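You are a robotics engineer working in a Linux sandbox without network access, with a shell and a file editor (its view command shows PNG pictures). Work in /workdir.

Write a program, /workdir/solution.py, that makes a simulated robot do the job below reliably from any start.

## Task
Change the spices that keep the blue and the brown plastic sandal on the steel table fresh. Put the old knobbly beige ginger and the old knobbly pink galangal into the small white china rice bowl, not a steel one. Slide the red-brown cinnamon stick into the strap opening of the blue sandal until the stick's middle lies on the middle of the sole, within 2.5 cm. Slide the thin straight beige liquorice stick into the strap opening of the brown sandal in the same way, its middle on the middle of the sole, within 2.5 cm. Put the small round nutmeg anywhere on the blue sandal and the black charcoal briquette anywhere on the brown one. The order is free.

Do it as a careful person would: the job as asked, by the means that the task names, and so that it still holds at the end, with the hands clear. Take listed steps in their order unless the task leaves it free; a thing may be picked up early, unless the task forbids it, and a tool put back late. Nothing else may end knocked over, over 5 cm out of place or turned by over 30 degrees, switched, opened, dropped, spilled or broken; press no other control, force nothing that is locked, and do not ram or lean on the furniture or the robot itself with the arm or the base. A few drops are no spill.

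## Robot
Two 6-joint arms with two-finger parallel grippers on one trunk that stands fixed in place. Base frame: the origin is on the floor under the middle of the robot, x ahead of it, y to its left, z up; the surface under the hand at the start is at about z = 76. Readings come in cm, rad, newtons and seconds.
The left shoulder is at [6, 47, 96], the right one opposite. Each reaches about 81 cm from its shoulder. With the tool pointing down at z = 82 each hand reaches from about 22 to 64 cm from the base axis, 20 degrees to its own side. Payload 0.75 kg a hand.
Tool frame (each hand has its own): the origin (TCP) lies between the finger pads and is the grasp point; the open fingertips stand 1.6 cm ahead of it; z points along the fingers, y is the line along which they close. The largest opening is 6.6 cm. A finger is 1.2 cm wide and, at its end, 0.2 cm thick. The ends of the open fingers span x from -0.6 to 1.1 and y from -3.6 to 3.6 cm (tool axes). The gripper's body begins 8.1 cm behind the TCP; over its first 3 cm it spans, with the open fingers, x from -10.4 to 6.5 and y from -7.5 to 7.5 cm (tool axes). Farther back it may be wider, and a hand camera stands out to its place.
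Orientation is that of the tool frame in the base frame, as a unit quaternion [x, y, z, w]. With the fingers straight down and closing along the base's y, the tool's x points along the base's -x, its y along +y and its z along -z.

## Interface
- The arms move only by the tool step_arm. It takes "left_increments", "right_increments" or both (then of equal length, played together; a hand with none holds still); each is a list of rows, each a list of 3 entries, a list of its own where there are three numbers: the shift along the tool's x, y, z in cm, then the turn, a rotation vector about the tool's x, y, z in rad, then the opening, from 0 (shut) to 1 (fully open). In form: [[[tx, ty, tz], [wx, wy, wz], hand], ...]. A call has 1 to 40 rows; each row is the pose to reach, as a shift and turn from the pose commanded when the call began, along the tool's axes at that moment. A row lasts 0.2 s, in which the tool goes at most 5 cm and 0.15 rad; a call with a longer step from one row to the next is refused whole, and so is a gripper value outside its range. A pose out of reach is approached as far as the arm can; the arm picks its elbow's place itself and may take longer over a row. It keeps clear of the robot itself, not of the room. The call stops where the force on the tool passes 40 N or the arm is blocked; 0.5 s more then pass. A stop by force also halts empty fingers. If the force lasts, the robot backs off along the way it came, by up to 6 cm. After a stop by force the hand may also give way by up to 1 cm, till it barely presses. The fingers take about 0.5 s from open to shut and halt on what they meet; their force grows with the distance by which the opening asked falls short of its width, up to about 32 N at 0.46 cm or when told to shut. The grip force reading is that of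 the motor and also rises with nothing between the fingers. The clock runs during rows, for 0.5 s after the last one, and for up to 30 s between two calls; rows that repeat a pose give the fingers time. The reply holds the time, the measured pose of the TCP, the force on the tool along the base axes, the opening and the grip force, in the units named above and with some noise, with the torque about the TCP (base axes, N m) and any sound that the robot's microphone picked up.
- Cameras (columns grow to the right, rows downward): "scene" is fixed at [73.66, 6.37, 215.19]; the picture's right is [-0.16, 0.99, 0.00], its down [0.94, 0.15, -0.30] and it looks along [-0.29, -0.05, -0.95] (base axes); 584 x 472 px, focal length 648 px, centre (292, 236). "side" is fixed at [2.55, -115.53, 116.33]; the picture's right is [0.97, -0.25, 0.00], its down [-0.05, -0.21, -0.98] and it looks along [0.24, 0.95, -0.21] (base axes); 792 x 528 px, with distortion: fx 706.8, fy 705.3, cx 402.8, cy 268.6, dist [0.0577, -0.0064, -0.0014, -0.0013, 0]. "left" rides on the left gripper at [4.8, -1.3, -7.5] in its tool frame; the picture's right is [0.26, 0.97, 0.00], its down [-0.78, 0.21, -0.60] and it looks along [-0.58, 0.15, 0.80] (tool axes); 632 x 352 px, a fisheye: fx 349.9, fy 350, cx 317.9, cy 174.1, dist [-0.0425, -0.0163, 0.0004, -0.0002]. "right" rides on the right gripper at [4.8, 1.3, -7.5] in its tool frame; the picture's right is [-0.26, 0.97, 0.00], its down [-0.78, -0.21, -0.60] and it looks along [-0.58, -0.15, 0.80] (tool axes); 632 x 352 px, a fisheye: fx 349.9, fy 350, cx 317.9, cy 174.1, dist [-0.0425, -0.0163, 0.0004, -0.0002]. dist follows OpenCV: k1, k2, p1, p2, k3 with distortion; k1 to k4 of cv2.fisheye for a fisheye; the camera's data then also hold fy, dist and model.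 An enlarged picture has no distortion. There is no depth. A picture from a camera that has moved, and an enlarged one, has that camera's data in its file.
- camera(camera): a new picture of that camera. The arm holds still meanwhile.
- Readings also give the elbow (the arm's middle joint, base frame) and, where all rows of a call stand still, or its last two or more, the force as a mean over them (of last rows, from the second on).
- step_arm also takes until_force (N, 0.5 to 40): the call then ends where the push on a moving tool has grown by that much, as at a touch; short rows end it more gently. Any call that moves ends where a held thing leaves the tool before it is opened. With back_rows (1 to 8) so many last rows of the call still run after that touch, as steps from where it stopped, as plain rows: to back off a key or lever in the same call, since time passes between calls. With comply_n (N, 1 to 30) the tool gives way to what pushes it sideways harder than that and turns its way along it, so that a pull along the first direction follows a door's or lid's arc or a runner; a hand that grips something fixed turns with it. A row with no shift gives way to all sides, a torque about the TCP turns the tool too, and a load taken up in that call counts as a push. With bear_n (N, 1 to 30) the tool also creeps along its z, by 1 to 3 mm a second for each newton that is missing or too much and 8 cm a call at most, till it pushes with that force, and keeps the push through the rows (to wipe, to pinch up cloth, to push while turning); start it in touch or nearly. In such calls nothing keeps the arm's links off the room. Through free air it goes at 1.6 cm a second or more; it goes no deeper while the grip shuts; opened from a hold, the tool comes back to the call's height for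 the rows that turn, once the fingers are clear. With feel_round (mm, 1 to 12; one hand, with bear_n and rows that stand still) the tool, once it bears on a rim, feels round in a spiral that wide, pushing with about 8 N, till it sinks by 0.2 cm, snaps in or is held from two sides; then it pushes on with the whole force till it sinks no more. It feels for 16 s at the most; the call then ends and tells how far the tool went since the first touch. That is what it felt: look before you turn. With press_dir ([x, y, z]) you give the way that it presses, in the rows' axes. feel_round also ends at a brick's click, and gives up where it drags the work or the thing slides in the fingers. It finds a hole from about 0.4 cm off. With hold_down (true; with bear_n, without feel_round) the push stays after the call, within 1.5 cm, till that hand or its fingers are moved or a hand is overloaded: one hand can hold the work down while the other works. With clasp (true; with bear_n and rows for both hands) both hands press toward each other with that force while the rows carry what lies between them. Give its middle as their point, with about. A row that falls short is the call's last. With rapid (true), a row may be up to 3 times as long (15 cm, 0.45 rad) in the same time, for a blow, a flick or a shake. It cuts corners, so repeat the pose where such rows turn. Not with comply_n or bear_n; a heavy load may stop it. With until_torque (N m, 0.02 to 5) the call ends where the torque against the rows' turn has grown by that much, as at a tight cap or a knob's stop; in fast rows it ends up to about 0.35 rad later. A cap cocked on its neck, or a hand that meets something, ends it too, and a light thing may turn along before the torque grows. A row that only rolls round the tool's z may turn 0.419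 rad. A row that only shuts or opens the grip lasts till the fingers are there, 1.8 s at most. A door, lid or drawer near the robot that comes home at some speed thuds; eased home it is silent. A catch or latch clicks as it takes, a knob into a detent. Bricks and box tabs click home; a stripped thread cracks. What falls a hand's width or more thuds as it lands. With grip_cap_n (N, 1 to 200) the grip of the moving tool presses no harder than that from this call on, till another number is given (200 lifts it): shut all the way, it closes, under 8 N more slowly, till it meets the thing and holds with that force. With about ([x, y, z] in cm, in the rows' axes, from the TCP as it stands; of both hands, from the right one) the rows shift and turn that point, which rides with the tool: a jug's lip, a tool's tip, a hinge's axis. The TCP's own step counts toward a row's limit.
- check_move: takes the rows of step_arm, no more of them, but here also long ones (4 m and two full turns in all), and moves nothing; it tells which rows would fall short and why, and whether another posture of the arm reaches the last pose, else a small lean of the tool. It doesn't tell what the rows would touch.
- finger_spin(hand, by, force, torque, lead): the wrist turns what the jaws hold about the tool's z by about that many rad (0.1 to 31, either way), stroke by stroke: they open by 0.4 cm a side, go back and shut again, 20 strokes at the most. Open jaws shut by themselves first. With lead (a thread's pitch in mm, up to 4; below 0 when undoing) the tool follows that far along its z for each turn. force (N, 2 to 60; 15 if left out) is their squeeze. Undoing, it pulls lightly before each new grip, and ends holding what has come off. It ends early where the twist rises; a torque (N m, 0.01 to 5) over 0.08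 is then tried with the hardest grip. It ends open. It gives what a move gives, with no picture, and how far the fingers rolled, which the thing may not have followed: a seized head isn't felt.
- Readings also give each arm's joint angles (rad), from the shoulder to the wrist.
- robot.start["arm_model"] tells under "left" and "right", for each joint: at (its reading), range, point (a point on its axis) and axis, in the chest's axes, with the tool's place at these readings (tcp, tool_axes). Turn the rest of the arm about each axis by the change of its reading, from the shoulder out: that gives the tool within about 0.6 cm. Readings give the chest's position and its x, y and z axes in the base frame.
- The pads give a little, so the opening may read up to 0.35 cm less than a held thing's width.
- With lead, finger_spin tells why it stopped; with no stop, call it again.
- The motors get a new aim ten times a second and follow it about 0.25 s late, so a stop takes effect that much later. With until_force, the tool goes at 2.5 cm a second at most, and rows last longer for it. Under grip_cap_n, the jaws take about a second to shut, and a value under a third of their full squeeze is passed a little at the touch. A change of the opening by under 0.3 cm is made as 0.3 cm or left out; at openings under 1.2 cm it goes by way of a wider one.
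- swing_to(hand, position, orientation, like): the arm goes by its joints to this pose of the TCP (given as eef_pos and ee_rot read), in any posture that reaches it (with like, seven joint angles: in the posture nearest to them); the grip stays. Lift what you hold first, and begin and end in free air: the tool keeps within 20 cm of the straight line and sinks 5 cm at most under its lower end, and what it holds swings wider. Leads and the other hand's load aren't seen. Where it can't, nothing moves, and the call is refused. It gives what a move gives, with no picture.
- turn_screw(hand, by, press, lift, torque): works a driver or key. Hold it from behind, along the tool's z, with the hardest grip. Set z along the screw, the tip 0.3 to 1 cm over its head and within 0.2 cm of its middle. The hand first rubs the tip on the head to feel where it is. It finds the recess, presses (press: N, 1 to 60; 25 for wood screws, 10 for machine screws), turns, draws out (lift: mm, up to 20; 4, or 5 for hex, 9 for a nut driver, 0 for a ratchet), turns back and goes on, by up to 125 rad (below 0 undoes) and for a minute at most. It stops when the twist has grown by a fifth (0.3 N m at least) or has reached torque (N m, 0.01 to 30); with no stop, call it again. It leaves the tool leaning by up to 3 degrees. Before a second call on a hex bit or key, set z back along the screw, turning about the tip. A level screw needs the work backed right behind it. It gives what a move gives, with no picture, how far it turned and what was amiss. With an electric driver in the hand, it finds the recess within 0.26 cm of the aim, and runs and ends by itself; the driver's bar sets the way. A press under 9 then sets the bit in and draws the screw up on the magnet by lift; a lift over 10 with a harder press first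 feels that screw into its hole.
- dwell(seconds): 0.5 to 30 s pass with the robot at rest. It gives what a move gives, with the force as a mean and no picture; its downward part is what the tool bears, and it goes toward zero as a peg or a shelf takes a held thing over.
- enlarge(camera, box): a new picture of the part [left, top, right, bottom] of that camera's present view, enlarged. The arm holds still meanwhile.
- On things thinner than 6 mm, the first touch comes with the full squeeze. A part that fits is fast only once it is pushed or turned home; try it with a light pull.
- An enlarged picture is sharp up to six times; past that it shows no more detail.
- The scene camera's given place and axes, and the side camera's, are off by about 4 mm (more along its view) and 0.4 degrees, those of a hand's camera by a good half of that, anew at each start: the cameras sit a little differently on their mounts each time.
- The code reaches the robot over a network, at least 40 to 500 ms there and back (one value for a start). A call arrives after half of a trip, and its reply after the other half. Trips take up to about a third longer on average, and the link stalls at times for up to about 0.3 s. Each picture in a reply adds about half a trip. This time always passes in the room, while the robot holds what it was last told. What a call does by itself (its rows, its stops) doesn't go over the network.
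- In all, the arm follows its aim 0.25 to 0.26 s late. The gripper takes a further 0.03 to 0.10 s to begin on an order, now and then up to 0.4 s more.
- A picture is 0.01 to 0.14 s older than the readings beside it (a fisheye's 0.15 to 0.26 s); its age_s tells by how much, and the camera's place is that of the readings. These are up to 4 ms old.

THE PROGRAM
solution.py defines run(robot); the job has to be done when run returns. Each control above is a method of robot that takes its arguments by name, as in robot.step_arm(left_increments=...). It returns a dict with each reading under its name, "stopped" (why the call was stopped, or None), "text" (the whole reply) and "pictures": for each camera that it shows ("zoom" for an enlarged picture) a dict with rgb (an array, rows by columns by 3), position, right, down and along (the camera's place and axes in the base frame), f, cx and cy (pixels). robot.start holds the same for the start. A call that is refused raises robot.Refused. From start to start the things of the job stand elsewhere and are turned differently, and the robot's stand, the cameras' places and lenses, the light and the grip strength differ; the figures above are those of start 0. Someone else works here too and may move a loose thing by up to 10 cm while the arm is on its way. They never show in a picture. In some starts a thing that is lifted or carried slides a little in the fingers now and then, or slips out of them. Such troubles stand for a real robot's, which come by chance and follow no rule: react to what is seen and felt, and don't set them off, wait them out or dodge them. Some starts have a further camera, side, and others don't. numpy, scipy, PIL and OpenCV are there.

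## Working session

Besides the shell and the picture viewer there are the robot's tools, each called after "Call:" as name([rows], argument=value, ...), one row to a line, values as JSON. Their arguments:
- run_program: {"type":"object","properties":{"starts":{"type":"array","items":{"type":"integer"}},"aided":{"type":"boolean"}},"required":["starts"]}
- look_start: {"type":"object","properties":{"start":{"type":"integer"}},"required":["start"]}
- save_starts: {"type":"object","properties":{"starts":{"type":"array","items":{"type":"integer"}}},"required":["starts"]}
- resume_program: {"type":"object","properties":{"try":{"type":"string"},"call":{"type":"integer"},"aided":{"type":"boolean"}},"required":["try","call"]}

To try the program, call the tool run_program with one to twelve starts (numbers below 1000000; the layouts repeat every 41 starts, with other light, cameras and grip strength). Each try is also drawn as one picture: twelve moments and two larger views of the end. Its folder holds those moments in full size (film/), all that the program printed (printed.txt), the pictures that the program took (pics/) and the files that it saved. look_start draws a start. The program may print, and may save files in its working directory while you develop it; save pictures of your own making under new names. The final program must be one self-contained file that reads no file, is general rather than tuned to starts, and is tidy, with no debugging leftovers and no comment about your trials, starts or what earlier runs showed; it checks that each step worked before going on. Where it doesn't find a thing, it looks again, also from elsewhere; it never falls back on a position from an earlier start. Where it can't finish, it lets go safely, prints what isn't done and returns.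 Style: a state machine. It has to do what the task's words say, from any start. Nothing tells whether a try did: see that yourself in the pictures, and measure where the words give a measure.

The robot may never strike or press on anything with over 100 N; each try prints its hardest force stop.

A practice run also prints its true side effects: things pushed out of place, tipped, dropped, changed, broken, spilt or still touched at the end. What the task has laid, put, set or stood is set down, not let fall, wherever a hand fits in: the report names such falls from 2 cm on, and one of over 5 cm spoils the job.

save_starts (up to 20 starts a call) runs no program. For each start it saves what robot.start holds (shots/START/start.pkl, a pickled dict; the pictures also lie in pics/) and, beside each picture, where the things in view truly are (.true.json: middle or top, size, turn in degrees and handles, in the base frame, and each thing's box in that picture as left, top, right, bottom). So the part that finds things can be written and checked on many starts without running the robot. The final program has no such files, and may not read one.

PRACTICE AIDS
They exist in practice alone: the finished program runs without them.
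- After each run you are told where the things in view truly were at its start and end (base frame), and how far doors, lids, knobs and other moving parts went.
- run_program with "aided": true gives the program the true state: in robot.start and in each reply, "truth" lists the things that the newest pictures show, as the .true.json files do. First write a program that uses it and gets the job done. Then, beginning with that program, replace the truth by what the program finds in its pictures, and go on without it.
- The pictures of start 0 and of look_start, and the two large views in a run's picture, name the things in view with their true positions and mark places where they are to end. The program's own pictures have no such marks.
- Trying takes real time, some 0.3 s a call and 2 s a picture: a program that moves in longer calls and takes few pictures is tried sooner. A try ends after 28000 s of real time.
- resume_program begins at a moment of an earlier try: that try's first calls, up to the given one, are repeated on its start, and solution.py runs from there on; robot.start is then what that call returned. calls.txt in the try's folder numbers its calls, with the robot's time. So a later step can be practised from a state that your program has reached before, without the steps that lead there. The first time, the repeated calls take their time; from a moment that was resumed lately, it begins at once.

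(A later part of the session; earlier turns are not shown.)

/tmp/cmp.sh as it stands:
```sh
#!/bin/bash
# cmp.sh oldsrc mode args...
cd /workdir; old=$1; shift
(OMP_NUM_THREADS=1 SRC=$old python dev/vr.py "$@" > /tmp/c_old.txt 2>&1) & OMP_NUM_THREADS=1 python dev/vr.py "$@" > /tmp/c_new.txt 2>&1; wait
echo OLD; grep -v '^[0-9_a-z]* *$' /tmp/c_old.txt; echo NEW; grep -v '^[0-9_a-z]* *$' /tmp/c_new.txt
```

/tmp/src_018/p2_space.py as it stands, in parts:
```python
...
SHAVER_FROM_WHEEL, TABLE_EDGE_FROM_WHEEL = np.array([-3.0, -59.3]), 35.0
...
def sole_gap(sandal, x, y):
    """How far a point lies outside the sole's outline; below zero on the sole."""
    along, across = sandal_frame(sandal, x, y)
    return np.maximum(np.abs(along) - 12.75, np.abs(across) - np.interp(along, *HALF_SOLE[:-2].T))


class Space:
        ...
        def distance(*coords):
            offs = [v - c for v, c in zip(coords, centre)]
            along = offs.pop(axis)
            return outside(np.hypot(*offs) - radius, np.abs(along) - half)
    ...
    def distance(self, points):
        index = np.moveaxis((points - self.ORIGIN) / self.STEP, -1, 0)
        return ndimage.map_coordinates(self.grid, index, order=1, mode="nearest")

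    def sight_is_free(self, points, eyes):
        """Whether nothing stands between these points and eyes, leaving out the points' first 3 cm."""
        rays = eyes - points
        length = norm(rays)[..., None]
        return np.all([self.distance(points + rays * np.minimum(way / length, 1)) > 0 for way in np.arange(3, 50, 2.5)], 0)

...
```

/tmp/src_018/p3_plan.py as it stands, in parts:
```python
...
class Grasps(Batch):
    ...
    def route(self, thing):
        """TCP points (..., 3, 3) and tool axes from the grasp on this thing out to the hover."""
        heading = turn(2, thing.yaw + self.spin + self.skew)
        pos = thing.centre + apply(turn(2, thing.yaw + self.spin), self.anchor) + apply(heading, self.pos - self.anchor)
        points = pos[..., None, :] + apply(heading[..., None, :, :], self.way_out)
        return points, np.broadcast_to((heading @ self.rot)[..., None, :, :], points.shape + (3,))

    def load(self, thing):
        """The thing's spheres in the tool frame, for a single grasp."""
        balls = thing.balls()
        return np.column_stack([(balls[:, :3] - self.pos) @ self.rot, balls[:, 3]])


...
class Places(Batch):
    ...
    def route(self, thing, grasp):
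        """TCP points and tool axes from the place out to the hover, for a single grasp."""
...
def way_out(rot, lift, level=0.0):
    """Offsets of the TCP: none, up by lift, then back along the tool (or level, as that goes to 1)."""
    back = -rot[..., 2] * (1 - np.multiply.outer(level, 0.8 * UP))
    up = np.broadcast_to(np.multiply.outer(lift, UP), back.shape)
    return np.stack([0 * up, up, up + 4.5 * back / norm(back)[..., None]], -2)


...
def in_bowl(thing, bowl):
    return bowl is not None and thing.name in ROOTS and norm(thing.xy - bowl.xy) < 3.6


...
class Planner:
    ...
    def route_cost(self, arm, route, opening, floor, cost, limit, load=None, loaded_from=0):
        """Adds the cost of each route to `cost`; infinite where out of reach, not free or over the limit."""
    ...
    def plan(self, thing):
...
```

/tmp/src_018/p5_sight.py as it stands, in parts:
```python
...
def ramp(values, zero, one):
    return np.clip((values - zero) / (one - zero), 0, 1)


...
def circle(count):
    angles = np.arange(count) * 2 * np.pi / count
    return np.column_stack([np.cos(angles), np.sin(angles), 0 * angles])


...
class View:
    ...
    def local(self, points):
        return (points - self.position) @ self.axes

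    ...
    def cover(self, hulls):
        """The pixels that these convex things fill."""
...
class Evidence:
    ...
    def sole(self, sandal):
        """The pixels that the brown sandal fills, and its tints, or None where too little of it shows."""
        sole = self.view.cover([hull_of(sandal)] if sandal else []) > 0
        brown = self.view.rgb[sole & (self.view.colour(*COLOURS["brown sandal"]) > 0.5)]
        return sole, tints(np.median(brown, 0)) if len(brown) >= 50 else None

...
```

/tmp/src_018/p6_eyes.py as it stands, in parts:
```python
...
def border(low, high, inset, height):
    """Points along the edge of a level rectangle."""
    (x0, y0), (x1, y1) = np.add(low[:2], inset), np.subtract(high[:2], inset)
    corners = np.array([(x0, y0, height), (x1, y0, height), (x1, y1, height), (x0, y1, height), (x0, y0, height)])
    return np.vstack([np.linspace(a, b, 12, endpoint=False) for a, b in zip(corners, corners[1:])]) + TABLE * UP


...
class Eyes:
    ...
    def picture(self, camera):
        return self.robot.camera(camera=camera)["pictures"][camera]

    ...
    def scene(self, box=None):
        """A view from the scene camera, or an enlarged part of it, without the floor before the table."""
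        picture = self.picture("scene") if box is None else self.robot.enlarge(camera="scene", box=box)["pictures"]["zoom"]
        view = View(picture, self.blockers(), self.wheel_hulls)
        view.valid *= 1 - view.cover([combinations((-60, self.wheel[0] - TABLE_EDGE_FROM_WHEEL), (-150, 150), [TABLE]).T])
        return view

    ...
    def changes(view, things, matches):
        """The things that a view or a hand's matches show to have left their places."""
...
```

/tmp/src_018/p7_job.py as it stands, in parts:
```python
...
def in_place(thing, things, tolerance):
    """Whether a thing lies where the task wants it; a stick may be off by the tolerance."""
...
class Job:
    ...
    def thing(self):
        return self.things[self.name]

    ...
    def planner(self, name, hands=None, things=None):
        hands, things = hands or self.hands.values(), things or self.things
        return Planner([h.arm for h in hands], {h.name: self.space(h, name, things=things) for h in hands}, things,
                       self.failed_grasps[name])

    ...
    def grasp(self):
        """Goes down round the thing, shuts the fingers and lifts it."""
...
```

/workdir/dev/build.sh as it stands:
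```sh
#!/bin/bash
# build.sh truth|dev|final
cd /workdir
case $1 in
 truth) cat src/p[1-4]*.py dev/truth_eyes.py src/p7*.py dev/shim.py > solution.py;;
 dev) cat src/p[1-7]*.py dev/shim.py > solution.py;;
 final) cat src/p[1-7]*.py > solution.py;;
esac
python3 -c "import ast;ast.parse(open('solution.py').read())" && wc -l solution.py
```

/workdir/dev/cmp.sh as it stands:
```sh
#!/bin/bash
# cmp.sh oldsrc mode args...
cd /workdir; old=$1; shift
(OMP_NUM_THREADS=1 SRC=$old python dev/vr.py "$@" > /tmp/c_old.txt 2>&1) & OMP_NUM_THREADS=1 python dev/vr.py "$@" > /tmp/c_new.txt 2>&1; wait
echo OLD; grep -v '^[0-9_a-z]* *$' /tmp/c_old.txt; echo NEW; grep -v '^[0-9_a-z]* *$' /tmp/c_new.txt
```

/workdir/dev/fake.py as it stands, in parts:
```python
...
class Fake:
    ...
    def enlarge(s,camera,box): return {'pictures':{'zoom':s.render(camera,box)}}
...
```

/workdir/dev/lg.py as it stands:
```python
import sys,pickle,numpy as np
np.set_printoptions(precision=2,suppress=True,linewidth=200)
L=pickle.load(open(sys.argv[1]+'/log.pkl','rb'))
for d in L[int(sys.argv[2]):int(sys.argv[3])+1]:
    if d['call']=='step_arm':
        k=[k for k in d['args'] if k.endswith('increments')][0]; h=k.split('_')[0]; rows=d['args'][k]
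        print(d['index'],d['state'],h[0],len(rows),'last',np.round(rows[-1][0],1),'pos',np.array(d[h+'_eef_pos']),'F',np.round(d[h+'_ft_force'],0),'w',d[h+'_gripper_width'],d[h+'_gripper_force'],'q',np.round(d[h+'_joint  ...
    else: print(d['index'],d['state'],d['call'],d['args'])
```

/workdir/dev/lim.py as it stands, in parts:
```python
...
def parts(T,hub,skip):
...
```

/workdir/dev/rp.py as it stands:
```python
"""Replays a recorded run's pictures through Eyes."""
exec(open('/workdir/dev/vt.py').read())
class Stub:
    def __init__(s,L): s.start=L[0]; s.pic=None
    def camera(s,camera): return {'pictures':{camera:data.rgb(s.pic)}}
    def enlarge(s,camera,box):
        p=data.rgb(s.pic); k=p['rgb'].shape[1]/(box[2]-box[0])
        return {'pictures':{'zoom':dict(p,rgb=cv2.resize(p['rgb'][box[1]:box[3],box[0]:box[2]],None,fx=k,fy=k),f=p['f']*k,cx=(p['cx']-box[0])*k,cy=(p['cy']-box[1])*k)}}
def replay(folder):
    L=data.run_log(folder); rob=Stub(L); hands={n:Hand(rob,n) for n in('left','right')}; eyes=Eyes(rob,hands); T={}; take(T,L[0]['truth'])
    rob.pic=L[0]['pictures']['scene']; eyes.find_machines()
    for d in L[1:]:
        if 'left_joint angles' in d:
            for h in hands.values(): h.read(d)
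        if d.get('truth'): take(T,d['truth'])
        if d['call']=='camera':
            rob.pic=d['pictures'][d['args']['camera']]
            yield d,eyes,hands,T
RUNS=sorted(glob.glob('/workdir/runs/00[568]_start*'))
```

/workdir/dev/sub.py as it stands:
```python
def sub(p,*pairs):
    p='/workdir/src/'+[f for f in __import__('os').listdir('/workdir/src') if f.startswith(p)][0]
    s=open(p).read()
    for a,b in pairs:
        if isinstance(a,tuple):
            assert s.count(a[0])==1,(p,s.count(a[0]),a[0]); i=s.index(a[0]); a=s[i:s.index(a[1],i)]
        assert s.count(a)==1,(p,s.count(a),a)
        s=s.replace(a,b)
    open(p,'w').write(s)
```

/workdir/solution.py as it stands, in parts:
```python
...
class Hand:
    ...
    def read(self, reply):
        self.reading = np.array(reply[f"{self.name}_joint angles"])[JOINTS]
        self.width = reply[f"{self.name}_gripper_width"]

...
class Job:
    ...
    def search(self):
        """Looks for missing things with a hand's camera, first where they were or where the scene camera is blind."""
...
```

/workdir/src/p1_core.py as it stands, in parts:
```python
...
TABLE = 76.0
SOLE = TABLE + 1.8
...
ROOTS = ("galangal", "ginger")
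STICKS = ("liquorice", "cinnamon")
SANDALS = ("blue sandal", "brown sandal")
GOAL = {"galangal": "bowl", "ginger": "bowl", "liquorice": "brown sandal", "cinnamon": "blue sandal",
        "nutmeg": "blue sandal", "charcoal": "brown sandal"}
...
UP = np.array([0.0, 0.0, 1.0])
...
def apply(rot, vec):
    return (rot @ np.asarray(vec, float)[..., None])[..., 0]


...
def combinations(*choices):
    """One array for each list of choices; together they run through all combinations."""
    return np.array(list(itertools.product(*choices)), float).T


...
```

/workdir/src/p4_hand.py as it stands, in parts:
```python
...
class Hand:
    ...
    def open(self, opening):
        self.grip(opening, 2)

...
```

```bash
cd /workdir; sed -n 1,60p runs/019_start71/states.txt | cut -c1-90 | head -42; python3 dev/lg.py runs/019_start71 5 53 | cut -c1-100 | grep -E "camera|enlarge" | tr '\n' ';' | sed "s/{'camera': //g"; echo; python3 dev/lg.py runs/019_start53 156 186 | cut -c1-100 | grep -E "camera|enlarge" | tr '\n' ';'| sed "s/{'camera': //g"; python3 - <<'E'
import pickle
L=pickle.load(open('/workdir/runs/019_start71/log.pkl','rb'))
prev=None
for d in L[1:110]:
    k={n:(round(float(t['x']),1),round(float(t['y']),1)) for n,t in d['things'].items()}
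    if prev is None or set(k)!=set(prev) or any(abs(k[n][0]-prev[n][0])+abs(k[n][1]-prev[n][1])>1 for n in k): print(d['index'],d['state'],{n[:3]:v for n,v in k.items()})
    prev=k
E
```

```text
6 t10 cpu0.4 START->SURVEY None r [ 24.  -42.9 102.9] w6.60
8 t10 cpu10.0 SURVEY->CALIBRATE None r [ 24.  -42.9 102.9] w6.60
18 t62 cpu3.6 CALIBRATE->SURVEY None r [ 24.1 -42.9 103. ] w6.60
20 t62 cpu1.4 SURVEY->SEARCH None r [ 24.1 -42.9 103. ] w6.60
22 t72 cpu2.1 SEARCH->WITHDRAW None l [ 44.   33.9 103.8] w6.60
24 t81 cpu0.0 WITHDRAW->SURVEY None l [ 23.9  43.  103. ] w6.60
26 t81 cpu1.6 SURVEY->SEARCH None l [ 23.9  43.  103. ] w6.60
28 t88 cpu2.0 SEARCH->WITHDRAW None r [ 51.4 -27.4  93.9] w6.60
30 t94 cpu0.1 WITHDRAW->SURVEY None r [ 24.1 -43.3 103. ] w6.60
31 t94 cpu1.5 SURVEY->CHOOSE None r [ 24.1 -43.3 103. ] w6.60
31 t94 cpu0.2 CHOOSE->APPROACH galangal r [ 24.1 -43.3 103. ] w6.60 cost 3.2 stop False
33 t107 cpu0.1 APPROACH->AIM galangal r [44.  -5.4 85.8] w5.40
35 t107 cpu0.8 AIM->WITHDRAW galangal r [44.  -5.2 85.6] w5.40
38 t121 cpu0.1 WITHDRAW->SURVEY galangal r [ 23.9 -43.  102.9] w5.40
40 t121 cpu1.6 SURVEY->CHOOSE galangal r [ 23.9 -43.  102.9] w5.40
40 t121 cpu0.2 CHOOSE->APPROACH galangal r [ 23.9 -43.  102.9] w5.40 cost 3.1 stop False
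42 t135 cpu0.1 APPROACH->AIM galangal r [44.  -5.2 85.8] w5.40
44 t135 cpu0.7 AIM->WITHDRAW galangal r [44.  -5.2 85.7] w5.40
47 t149 cpu0.1 WITHDRAW->SURVEY galangal r [ 23.8 -43.  102.9] w5.40
49 t149 cpu1.6 SURVEY->CHOOSE galangal r [ 23.8 -43.  102.9] w5.40
49 t149 cpu0.2 CHOOSE->APPROACH galangal r [ 23.8 -43.  102.9] w5.40 cost 3.1 stop False
51 t162 cpu0.1 APPROACH->AIM galangal r [43.8 -5.4 85.5] w5.40
53 t162 cpu0.8 AIM->GRASP galangal r [43.9 -5.4 85.5] w5.40
58 t178 cpu0.0 GRASP->CARRY galangal r [43.9 -5.4 85.8] w2.35
61 t196 cpu0.1 CARRY->CHECK_GOAL galangal r [35.8  7.  86.9] w2.35
63 t196 cpu0.8 CHECK_GOAL->PLACE galangal r [35.8  6.9 87. ] w2.35
68 t211 cpu0.0 PLACE->CONFIRM galangal r [35.7  7.1 87.6] w4.55
69 t211 cpu0.1 CONFIRM->WITHDRAW galangal r [35.7  7.1 87.6] w4.55
71 t218 cpu0.1 WITHDRAW->SURVEY galangal r [ 24.1 -42.8 103.1] w4.55
73 t218 cpu1.4 SURVEY->CHOOSE galangal r [ 24.1 -42.8 103.1] w4.55
73 t218 cpu0.0 CHOOSE->APPROACH ginger r [ 24.1 -42.8 103.1] w4.55 cost 2.6 stop False
77 t232 cpu0.1 APPROACH->AIM ginger r [ 67.3 -27.5  85.7] w5.85
79 t232 cpu0.5 AIM->GRASP ginger r [ 67.2 -27.5  85.6] w5.85
85 t248 cpu0.0 GRASP->CARRY ginger r [ 67.5 -27.3  85.7] w2.24
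86 t256 cpu0.1 CARRY->CHECK_GOAL ginger r [35.   7.6 89.5] w2.24
88 t256 cpu0.5 CHECK_GOAL->RELOCATE ginger r [35.   7.6 89.5] w2.24
91 t264 cpu1.9 RELOCATE->CARRY ginger r [ 53.6 -10.6  88.3] w2.24
92 t273 cpu0.1 CARRY->CHECK_GOAL ginger r [35.1  7.3 89.2] w2.24
94 t273 cpu0.3 CHECK_GOAL->PLACE ginger r [35.1  7.3 89.2] w2.24
100 t288 cpu0.0 PLACE->CONFIRM ginger r [35.4  6.9 89.4] w4.44
101 t288 cpu0.1 CONFIRM->WITHDRAW ginger r [35.4  6.9 89.4] w4.44
103 t297 cpu0.1 WITHDRAW->SURVEY ginger r [ 24.  -43.3 103.1] w4.44
6 START camera 'scene'};7 SURVEY camera 'scene'};8 SURVEY enlarge 'scene', 'box': [338, 260, 532, 417]};10 CALIBRATE camera 'left'};12 CALIBRATE camera 'left'};15 CALIBRATE camera 'right'};17 CALIBRATE camera 'right'};19 SURVEY camera 'scene'};20 SURVEY enlarge 'scene', 'box': [321, 261, 515, 418]};22 SEARCH camera 'left'};25 SURVEY camera 'scene'};26 SURVEY enlarge 'scene', 'box': [321, 261, 515, 418]};28 SEARCH camera 'right'};31 SURVEY camera 'scene'};34 AIM camera 'right'};35 AIM camera 'scene'};39 SURVEY camera 'scene'};40 SURVEY enlarge 'scene', 'box': [320, 260, 514, 417]};43 AIM camera 'right'};44 AIM camera 'scene'};48 SURVEY camera 'scene'};49 SURVEY enlarge 'scene', 'box': [320, 261, 514, 418]};52 AIM camera 'right'};53 AIM camera 'scene'};
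156 SURVEY camera 'scene'};159 AIM camera 'left'};160 AIM camera 'scene'};163 SURVEY camera 'scene'};165 AIM camera 'left'};166 AIM camera 'scene'};169 SURVEY camera 'scene'};172 AIM camera 'left'};173 AIM camera 'scene'};176 SURVEY camera 'scene'};178 AIM camera 'left'};179 AIM camera 'scene'};182 SURVEY camera 'scene'};184 AIM camera 'left'};1 START {}
9 CALIBRATE {'blu': (63.9, -23.7), 'bro': (51.1, -5.2), 'bow': (36.1, 8.7), 'liq': (30.4, -9.1), 'gal': (44.0, -5.3), 'gin': (69.8, -27.8), 'cha': (50.2, 4.0), 'nut': (29.8, -17.4)}
32 APPROACH {'blu': (63.9, -23.7), 'bro': (51.1, -5.2), 'bow': (36.1, 8.7), 'liq': (30.4, -9.1), 'gal': (44.0, -5.3), 'gin': (69.8, -27.8), 'cha': (50.2, 4.0), 'nut': (29.8, -17.4), 'cin': (36.8, -39.6)}
68 PLACE {'blu': (63.9, -23.7), 'bro': (51.1, -5.2), 'bow': (36.0, 8.6), 'liq': (30.4, -9.1), 'gal': (36.0, 8.6), 'gin': (69.8, -27.8), 'cha': (50.2, 4.0), 'nut': (29.8, -17.4), 'cin': (36.8, -39.6)}
100 PLACE {'blu': (64.0, -23.9), 'bro': (51.1, -5.2), 'bow': (35.8, 8.3), 'liq': (30.4, -9.1), 'gal': (36.2, 8.3), 'cha': (50.2, 4.0), 'nut': (29.8, -17.4), 'cin': (37.0, -39.7), 'gin': (35.8, 8.3)}
```

```bash
cd /workdir; python3 dev/rv.py 019_start71:19:nut 019_start71:35:cin 019_start71:34 019_start71:88:bow 019_start53:159 019_start53:165 019_start53:178 019_start53:184 2>&1 | tail -8
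```

```text
019_start71:19:nut SURVEY {'blu': '1.0/1.0', 'bro': '1.0/1.0', 'bow': '0.8/1.0', 'liq': '1.0/1.0', 'gal': '0.9/1.0', 'gin': '0.8/1.0', 'cha': '0.8/1.0', 'nut': '1.0/1.0'}
019_start71:35:cin AIM {'blu': '1.0/1.0', 'bro': '1.0/0.3', 'bow': '0.8/0.9', 'liq': '0.9/1.0', 'gin': '0.8/1.0', 'nut': '0.8/0.5', 'cin': '1.0/1.0'}
019_start71:34 AIM {'bro': '1.0/0.4', 'liq': '1.0/1.0', 'gal': '1.0/0.9', 'cha': '-0.1/0.5'}
019_start71:88:bow CHECK_GOAL {'blu': '1.0/1.0', 'bro': '1.0/0.9', 'cha': '0.8/1.0', 'cin': '1.0/1.0'}
019_start53:159 AIM {'bow': '0.4/0.3', 'cha': '-0.1/0.4'}
019_start53:165 AIM {'bow': '0.3/0.3', 'cha': '-0.1/0.4'}
019_start53:178 AIM {'bow': '0.2/0.3', 'cha': '0.0/0.5'}
019_start53:184 AIM {'bow': '0.4/0.3', 'cha': '-0.0/0.4'}
```

View /workdir/view/a.png

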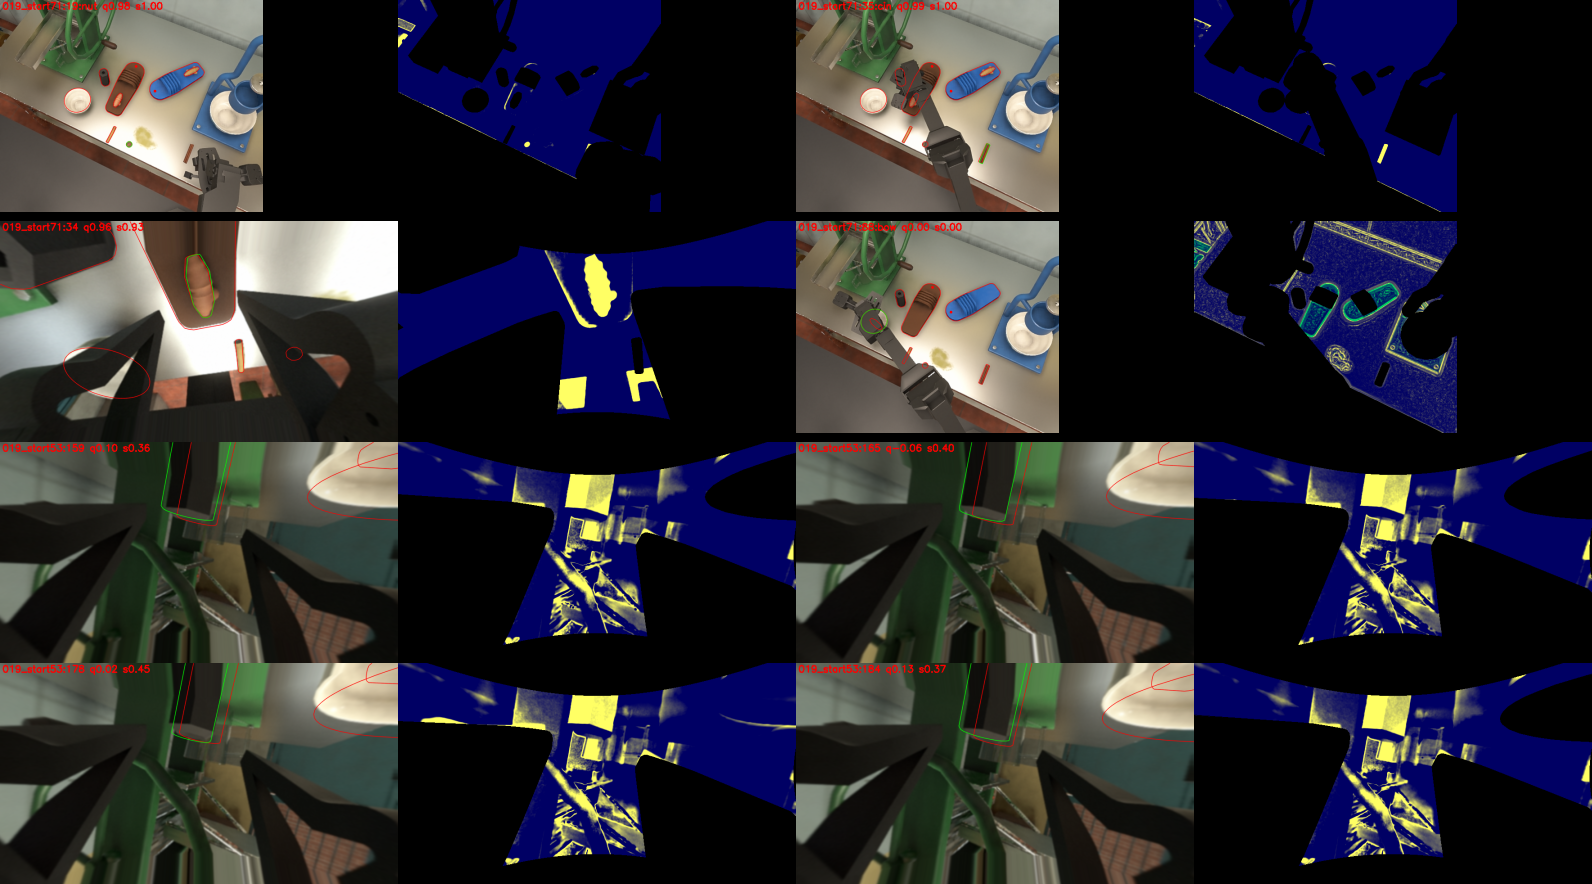

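```bash
cd /workdir; rm -rf /tmp/src_019; cp -r src /tmp/src_019; dev/build.sh final; python3 -m pyflakes solution.py 2>&1 | head; python3 - <<'E'
import ast,re,collections
src=open('/workdir/solution.py').read(); t=ast.parse(src)
words=collections.Counter(re.findall(r'[A-Za-z_][A-Za-z_0-9]*',src))
defs=[n.name for n in ast.walk(t) if isinstance(n,(ast.FunctionDef,ast.ClassDef))]
for n in ast.walk(t):
    if isinstance(n,ast.Name) and isinstance(n.ctx,ast.Store): defs.append(n.id)
    if isinstance(n,ast.Attribute) and isinstance(n.ctx,ast.Store): defs.append(n.attr)
    if isinstance(n,ast.arg): defs.append(n.arg)
    if isinstance(n,ast.alias): defs.append((n.asname or n.name).split('.')[-1])
print('once:',sorted({d for d in defs if words[d]<2}))
print('long:',[(i+1,len(l)) for i,l in enumerate(src.split('\n')) if len(l)>120])
print([l.strip() for l in src.split('\n') if re.search(r'\b(print|open)\(',l)])
print([l.strip() for l in src.split('\n') if re.search(r'truth|debug|trial|earlier run|start \d|layout|TODO',l,re.I)])
E
```

```text
2224 solution.py
python3.13: No module named pyflakes
once: ['approach', 'calibrate', 'check_goal', 'choose', 'confirm', 'let_go', 'make_reachable', 'put_back', 'relocate', 'search', 'withdraw']
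long: [(379, 123), (593, 123), (604, 121), (770, 125), (906, 121), (911, 125), (1157, 122), (1207, 121), (1220, 126), (1264, 125), (1354, 123), (1376, 123), (1522, 124), (1636, 123), (1638, 122), (1878, 122), (1894, 121), (1923, 122), (2034, 123), (2035, 122), (2097, 123)]
['print(f"the {self.name} arm keeps its commanded pose: {refusal}")', 'def open(self, opening):', 'print(f"{state.name.lower()} interrupted: {reason}")', 'print("not done: " + ", ".join(undone) if undone else "all six things are in place")', 'print("the machines on the table are not to be seen, so the arms stay where they are")', 'hand.open(self.plan.grasp.opening)', 'hand.open(max(release_opening(thing), hand.width + 1.2))', 'hand.open(max(hand.width + 1.5, 3.0) if hand.opening == 0 else hand.opening)']
[]
```

```bash
cd /workdir; awk 'length>120{print FILENAME":"FNR": "$0}' src/p*.py
```

```text
src/p2_space.py:133:         return np.all([self.distance(points + rays * np.minimum(way / length, 1)) > 0 for way in np.arange(3, 50, 2.5)], 0)
src/p3_plan.py:70:             points = pos[..., None, :] + way_out(rot, 2.5 if thing.name in ROOTS else 0.8 if thing.name in STICKS else 1.5)
src/p3_plan.py:81:         pos, rot = self.pos + apply(self.rot, grasp.anchor) + apply(tipped, grasp.pos - grasp.anchor), tipped @ grasp.rot
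src/p3_plan.py:247:         if other.name == "bowl" and in_bowl(thing, other) or other.name in SANDALS and sole_gap(other, thing.x, thing.y) < 0:
src/p3_plan.py:383:         """The best plan to slide a sandal so far toward its toe, or None; `later` are planners for points on its way."""
src/p3_plan.py:388:                 cost = planner.route_cost(arm, shoves.route(planner.things[sandal.name]), shoves.opening, SOLE, cost, np.inf)
src/p5_sight.py:34:     hulls += [centre + np.roll(np.vstack([circle(16) * radius + half * UP, circle(16) * radius - half * UP]), axis + 1, 1)
src/p5_sight.py:84:             rgb = cv2.remap(cv2.GaussianBlur(rgb, (0, 0), 0.8), *maps, cv2.INTER_LINEAR, borderMode=cv2.BORDER_REPLICATE)
src/p5_sight.py:97:         x, y, z = (np.add.outer(s, p) for s, p in zip(np.float32(shifts @ self.axes[:2]).T, np.float32(self.local(points)).T))
src/p5_sight.py:141:         order = cv2.convexHull(np.float32(flat @ np.column_stack([np.cross(across, ray), across])), returnPoints=False)[:, 0]
src/p5_sight.py:231:         """How well each pixel has a spice's colour and is warmer than what lies round it, or more vivid than a brown sole.
src/p5_sight.py:253:         contrast = np.max([ramp(redder, 0.03, 0.09), on_brown * ramp(vivid, 0.12, 0.3), yellow * (name == "liquorice")], 0)
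src/p6_eyes.py:31:         probes += [(image, *[border(*parts["boxes"][0], sign * d, 1.0) + (*at, 0) for sign in (1, -1)]) for d in (0.5, 1.2)]
src/p6_eyes.py:145:         picture = self.picture("scene") if box is None else self.robot.enlarge(camera="scene", box=box)["pictures"]["zoom"]
src/p6_eyes.py:147:         view.valid *= 1 - view.cover([combinations((-60, self.wheel[0] - TABLE_EDGE_FROM_WHEEL), (-150, 150), [TABLE]).T])
src/p7_job.py:90:         return sandals + [n for n in GOAL if n not in self.things or not in_place(self.things[n], self.things, tolerance)]
src/p7_job.py:106:         """The free space of one hand, without the thing it is to carry; the other one is parked or stays where it is."""
src/p7_job.py:135:             self.failed_grasps[self.name].append((self.hand.name, self.thing.xy, self.plan.grasp.route(self.thing)[1][0]))
src/p7_job.py:246:         hints += [self.things[s] for s in SANDALS if s in self.things and set(missing) & set(ROOTS) - set(self.last_known)]
src/p7_job.py:247:         worth = (1.1 - self.machines.sight_is_free(spots, self.eyes.scene_position)) * (self.machines.distance(spots) > 0)
src/p7_job.py:309:         if self.doubts[self.name] < self.DOUBTS and (self.eyes.changes(self.eyes.scene(), self.things, matches) or unseen):
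```

```bash
cd /workdir; cat > /tmp/e1.py <<'E'
exec(open('/workdir/dev/sub.py').read())
sub('p2',("""        return np.all([self.distance(points + rays * np.minimum(way / length, 1)) > 0 for way in np.arange(3, 50, 2.5)], 0)
""","""        return np.all([self.distance(points + rays * np.minimum(way / length, 1)) > 0
                       for way in np.arange(3, 50, 2.5)], 0)
"""))
sub('p3',("""            points = pos[..., None, :] + way_out(rot, 2.5 if thing.name in ROOTS else 0.8 if thing.name in STICKS else 1.5)
""","""            lift = 2.5 if thing.name in ROOTS else 0.8 if thing.name in STICKS else 1.5
            points = pos[..., None, :] + way_out(rot, lift)
"""),
("""        pos, rot = self.pos + apply(self.rot, grasp.anchor) + apply(tipped, grasp.pos - grasp.anchor), tipped @ grasp.rot
""","""        pos = self.pos + apply(self.rot, grasp.anchor) + apply(tipped, grasp.pos - grasp.anchor)
        rot = tipped @ grasp.rot
"""),
("""        if other.name == "bowl" and in_bowl(thing, other) or other.name in SANDALS and sole_gap(other, thing.x, thing.y) < 0:
            return other
""","""        if other.name == "bowl" and in_bowl(thing, other) or other.name in SANDALS and sole_gap(other, *thing.xy) < 0:
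            return other
"""),
("""or None; `later` are planners for points on its way.""","""or None; `later` are planners for its way."""),
("""                cost = planner.route_cost(arm, shoves.route(planner.things[sandal.name]), shoves.opening, SOLE, cost, np.inf)
""","""                route = shoves.route(planner.things[sandal.name])
                cost = planner.route_cost(arm, route, shoves.opening, SOLE, cost, np.inf)
"""))
sub('p5',("""    hulls += [centre + np.roll(np.vstack([circle(16) * radius + half * UP, circle(16) * radius - half * UP]), axis + 1, 1)
""","""    hulls += [centre + np.roll(np.vstack([circle(16) * radius + end * half * UP for end in (1, -1)]), axis + 1, 1)
"""),
("""            rgb = cv2.remap(cv2.GaussianBlur(rgb, (0, 0), 0.8), *maps, cv2.INTER_LINEAR, borderMode=cv2.BORDER_REPLICATE)
""","""            rgb = cv2.GaussianBlur(rgb, (0, 0), 0.8)
            rgb = cv2.remap(rgb, *maps, cv2.INTER_LINEAR, borderMode=cv2.BORDER_REPLICATE)
"""),
("""        x, y, z = (np.add.outer(s, p) for s, p in zip(np.float32(shifts @ self.axes[:2]).T, np.float32(self.local(points)).T))
""","""        x, y, z = map(np.add.outer, np.float32(shifts @ self.axes[:2]).T, np.float32(self.local(points)).T)
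"""),
("""        order = cv2.convexHull(np.float32(flat @ np.column_stack([np.cross(across, ray), across])), returnPoints=False)[:, 0]
""","""        plane = np.column_stack([np.cross(across, ray), across])
        order = cv2.convexHull(np.float32(flat @ plane), returnPoints=False)[:, 0]
"""),
("""How well each pixel has a spice's colour and is warmer than what lies round it, or more vivid than a brown sole.

        What covers the brown sole is painted over, so that no strip of that sole passes for a spice.
""","""How well each pixel has a spice's colour and is warmer than its ground, or more vivid than a brown sole.

        What covers or shades the brown sole is painted over, so that no strip of that sole passes for a spice.
"""),
("""        contrast = np.max([ramp(redder, 0.03, 0.09), on_brown * ramp(vivid, 0.12, 0.3), yellow * (name == "liquorice")], 0)
""","""        contrast = np.max([ramp(redder, 0.03, 0.09), on_brown * ramp(vivid, 0.12, 0.3),
                           yellow * (name == "liquorice")], 0)
"""))
sub('p6',("""        probes += [(image, *[border(*parts["boxes"][0], sign * d, 1.0) + (*at, 0) for sign in (1, -1)]) for d in (0.5, 1.2)]
""","""        probes += [(image, *[border(*parts["boxes"][0], sign * d, 1.0) + (*at, 0) for sign in (1, -1)])
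                   for d in (0.5, 1.2)]
"""),
("""        picture = self.picture("scene") if box is None else self.robot.enlarge(camera="scene", box=box)["pictures"]["zoom"]
""","""        picture = self.robot.enlarge(camera="scene", box=box)["pictures"]["zoom"] if box else self.picture("scene")
"""),
("""        view.valid *= 1 - view.cover([combinations((-60, self.wheel[0] - TABLE_EDGE_FROM_WHEEL), (-150, 150), [TABLE]).T])
""","""        floor = combinations((-60, self.wheel[0] - TABLE_EDGE_FROM_WHEEL), (-150, 150), [TABLE]).T
        view.valid *= 1 - view.cover([floor])
"""))
sub('p7',("""        return sandals + [n for n in GOAL if n not in self.things or not in_place(self.things[n], self.things, tolerance)]
""","""        return sandals + [n for n in GOAL if not (n in self.things and in_place(self.things[n], self.things, tolerance))]
""".replace("if not (n in self.things and in_place(self.things[n], self.things, tolerance))]","if n not in self.things\n                          or not in_place(self.things[n], self.things, tolerance)]")),
("""The free space of one hand, without the thing it is to carry; the other one is parked or stays where it is.""","""The free space of a hand, without the thing it is to carry; the other one is parked or stays as it is."""),
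("""            self.failed_grasps[self.name].append((self.hand.name, self.thing.xy, self.plan.grasp.route(self.thing)[1][0]))
""","""            _, rots = self.plan.grasp.route(self.thing)
            self.failed_grasps[self.name].append((self.hand.name, self.thing.xy, rots[0]))
"""),
("""        hints += [self.things[s] for s in SANDALS if s in self.things and set(missing) & set(ROOTS) - set(self.last_known)]
        worth = (1.1 - self.machines.sight_is_free(spots, self.eyes.scene_position)) * (self.machines.distance(spots) > 0)
""","""        if set(missing) & set(ROOTS) - set(self.last_known):
            hints += [self.things[s] for s in SANDALS if s in self.things]
        worth = 1.1 - self.machines.sight_is_free(spots, self.eyes.scene_position)
        worth *= self.machines.distance(spots) > 0
"""),
("""        if self.doubts[self.name] < self.DOUBTS and (self.eyes.changes(self.eyes.scene(), self.things, matches) or unseen):
""","""        wary = self.doubts[self.name] < self.DOUBTS
        if wary and (unseen or self.eyes.changes(self.eyes.scene(), self.things, matches)):
"""))
E
python3 /tmp/e1.py; awk 'length>120{print FILENAME":"FNR}' src/p*.py; dev/build.sh dev; (timeout 550 python3 dev/fake.py 2 hide=nutmeg 2>&1 | tail -3) & (timeout 550 python3 dev/fake.py 9 2>&1 | tail -3); wait; dev/cmp.sh /tmp/src_019 aims runs/019_start* | cut -c1-200
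```

```text
2300 solution.py
not done: nutmeg
{'galangal': True, 'ginger': True, 'liquorice': True, 'cinnamon': True, 'nutmeg': False, 'charcoal': True}
not done: galangal
{'galangal': False, 'ginger': True, 'liquorice': True, 'cinnamon': True, 'nutmeg': True, 'charcoal': True}
OLD
019_start44  | 180 cha q0.8 s0.5 1.1
019_start53  | 159 cha q-0.1 s0.5 0.9 | 165 cha q-0.1 s0.4 1.0 | 172 cha q-0.0 s0.5 0.9 | 178 cha q-0.0 s0.4 0.8 | 184 cha q-0.0 s0.4 1.0
NEW
019_start44  | 180 cha q0.8 s0.5 1.1
019_start53  | 159 cha q-0.1 s0.5 0.9 | 165 cha q-0.1 s0.4 1.0 | 172 cha q-0.0 s0.5 0.9 | 178 cha q-0.0 s0.4 0.8 | 184 cha q-0.0 s0.4 1.0
```

```bash
cd /workdir; grep -n -i "shove\|sandal" dev/fake.py | cut -c1-220; dev/build.sh final; cp solution.py /tmp/final_a.py; tail -5 solution.py
```

```text
9:COL={'blue sandal':(40,80,150),'brown sandal':(110,75,55),'ginger':(190,150,85),'liquorice':(190,160,95),'galangal':(190,120,90),'cinnamon':(140,70,40),'nutmeg':(130,100,70),'charcoal':(40,40,40),'bowl':(225,220,205)}
28:        for n in SANDALS+('bowl',)+tuple(GOAL):
33:                for m in SANDALS: t=s.T[m]; put(STRAP@turn(2,t.yaw).T+(t.x,t.y,0),np.array(COL[m])*.8)
2238 solution.py
        return State.SURVEY


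def run(robot):
    Job(robot).run()
```

```bash
cd /workdir; ls; wc -l solution.py; cmp solution.py /tmp/final_a.py && echo same; ls runs | tail -10
```

```text
dev
pics
runs
shots
solution.py
src
start0
view
2238 solution.py
same
017_start9
018_start2
018_start27
018_start28
019_start13
019_start28
019_start41
019_start44
019_start53
019_start71
```

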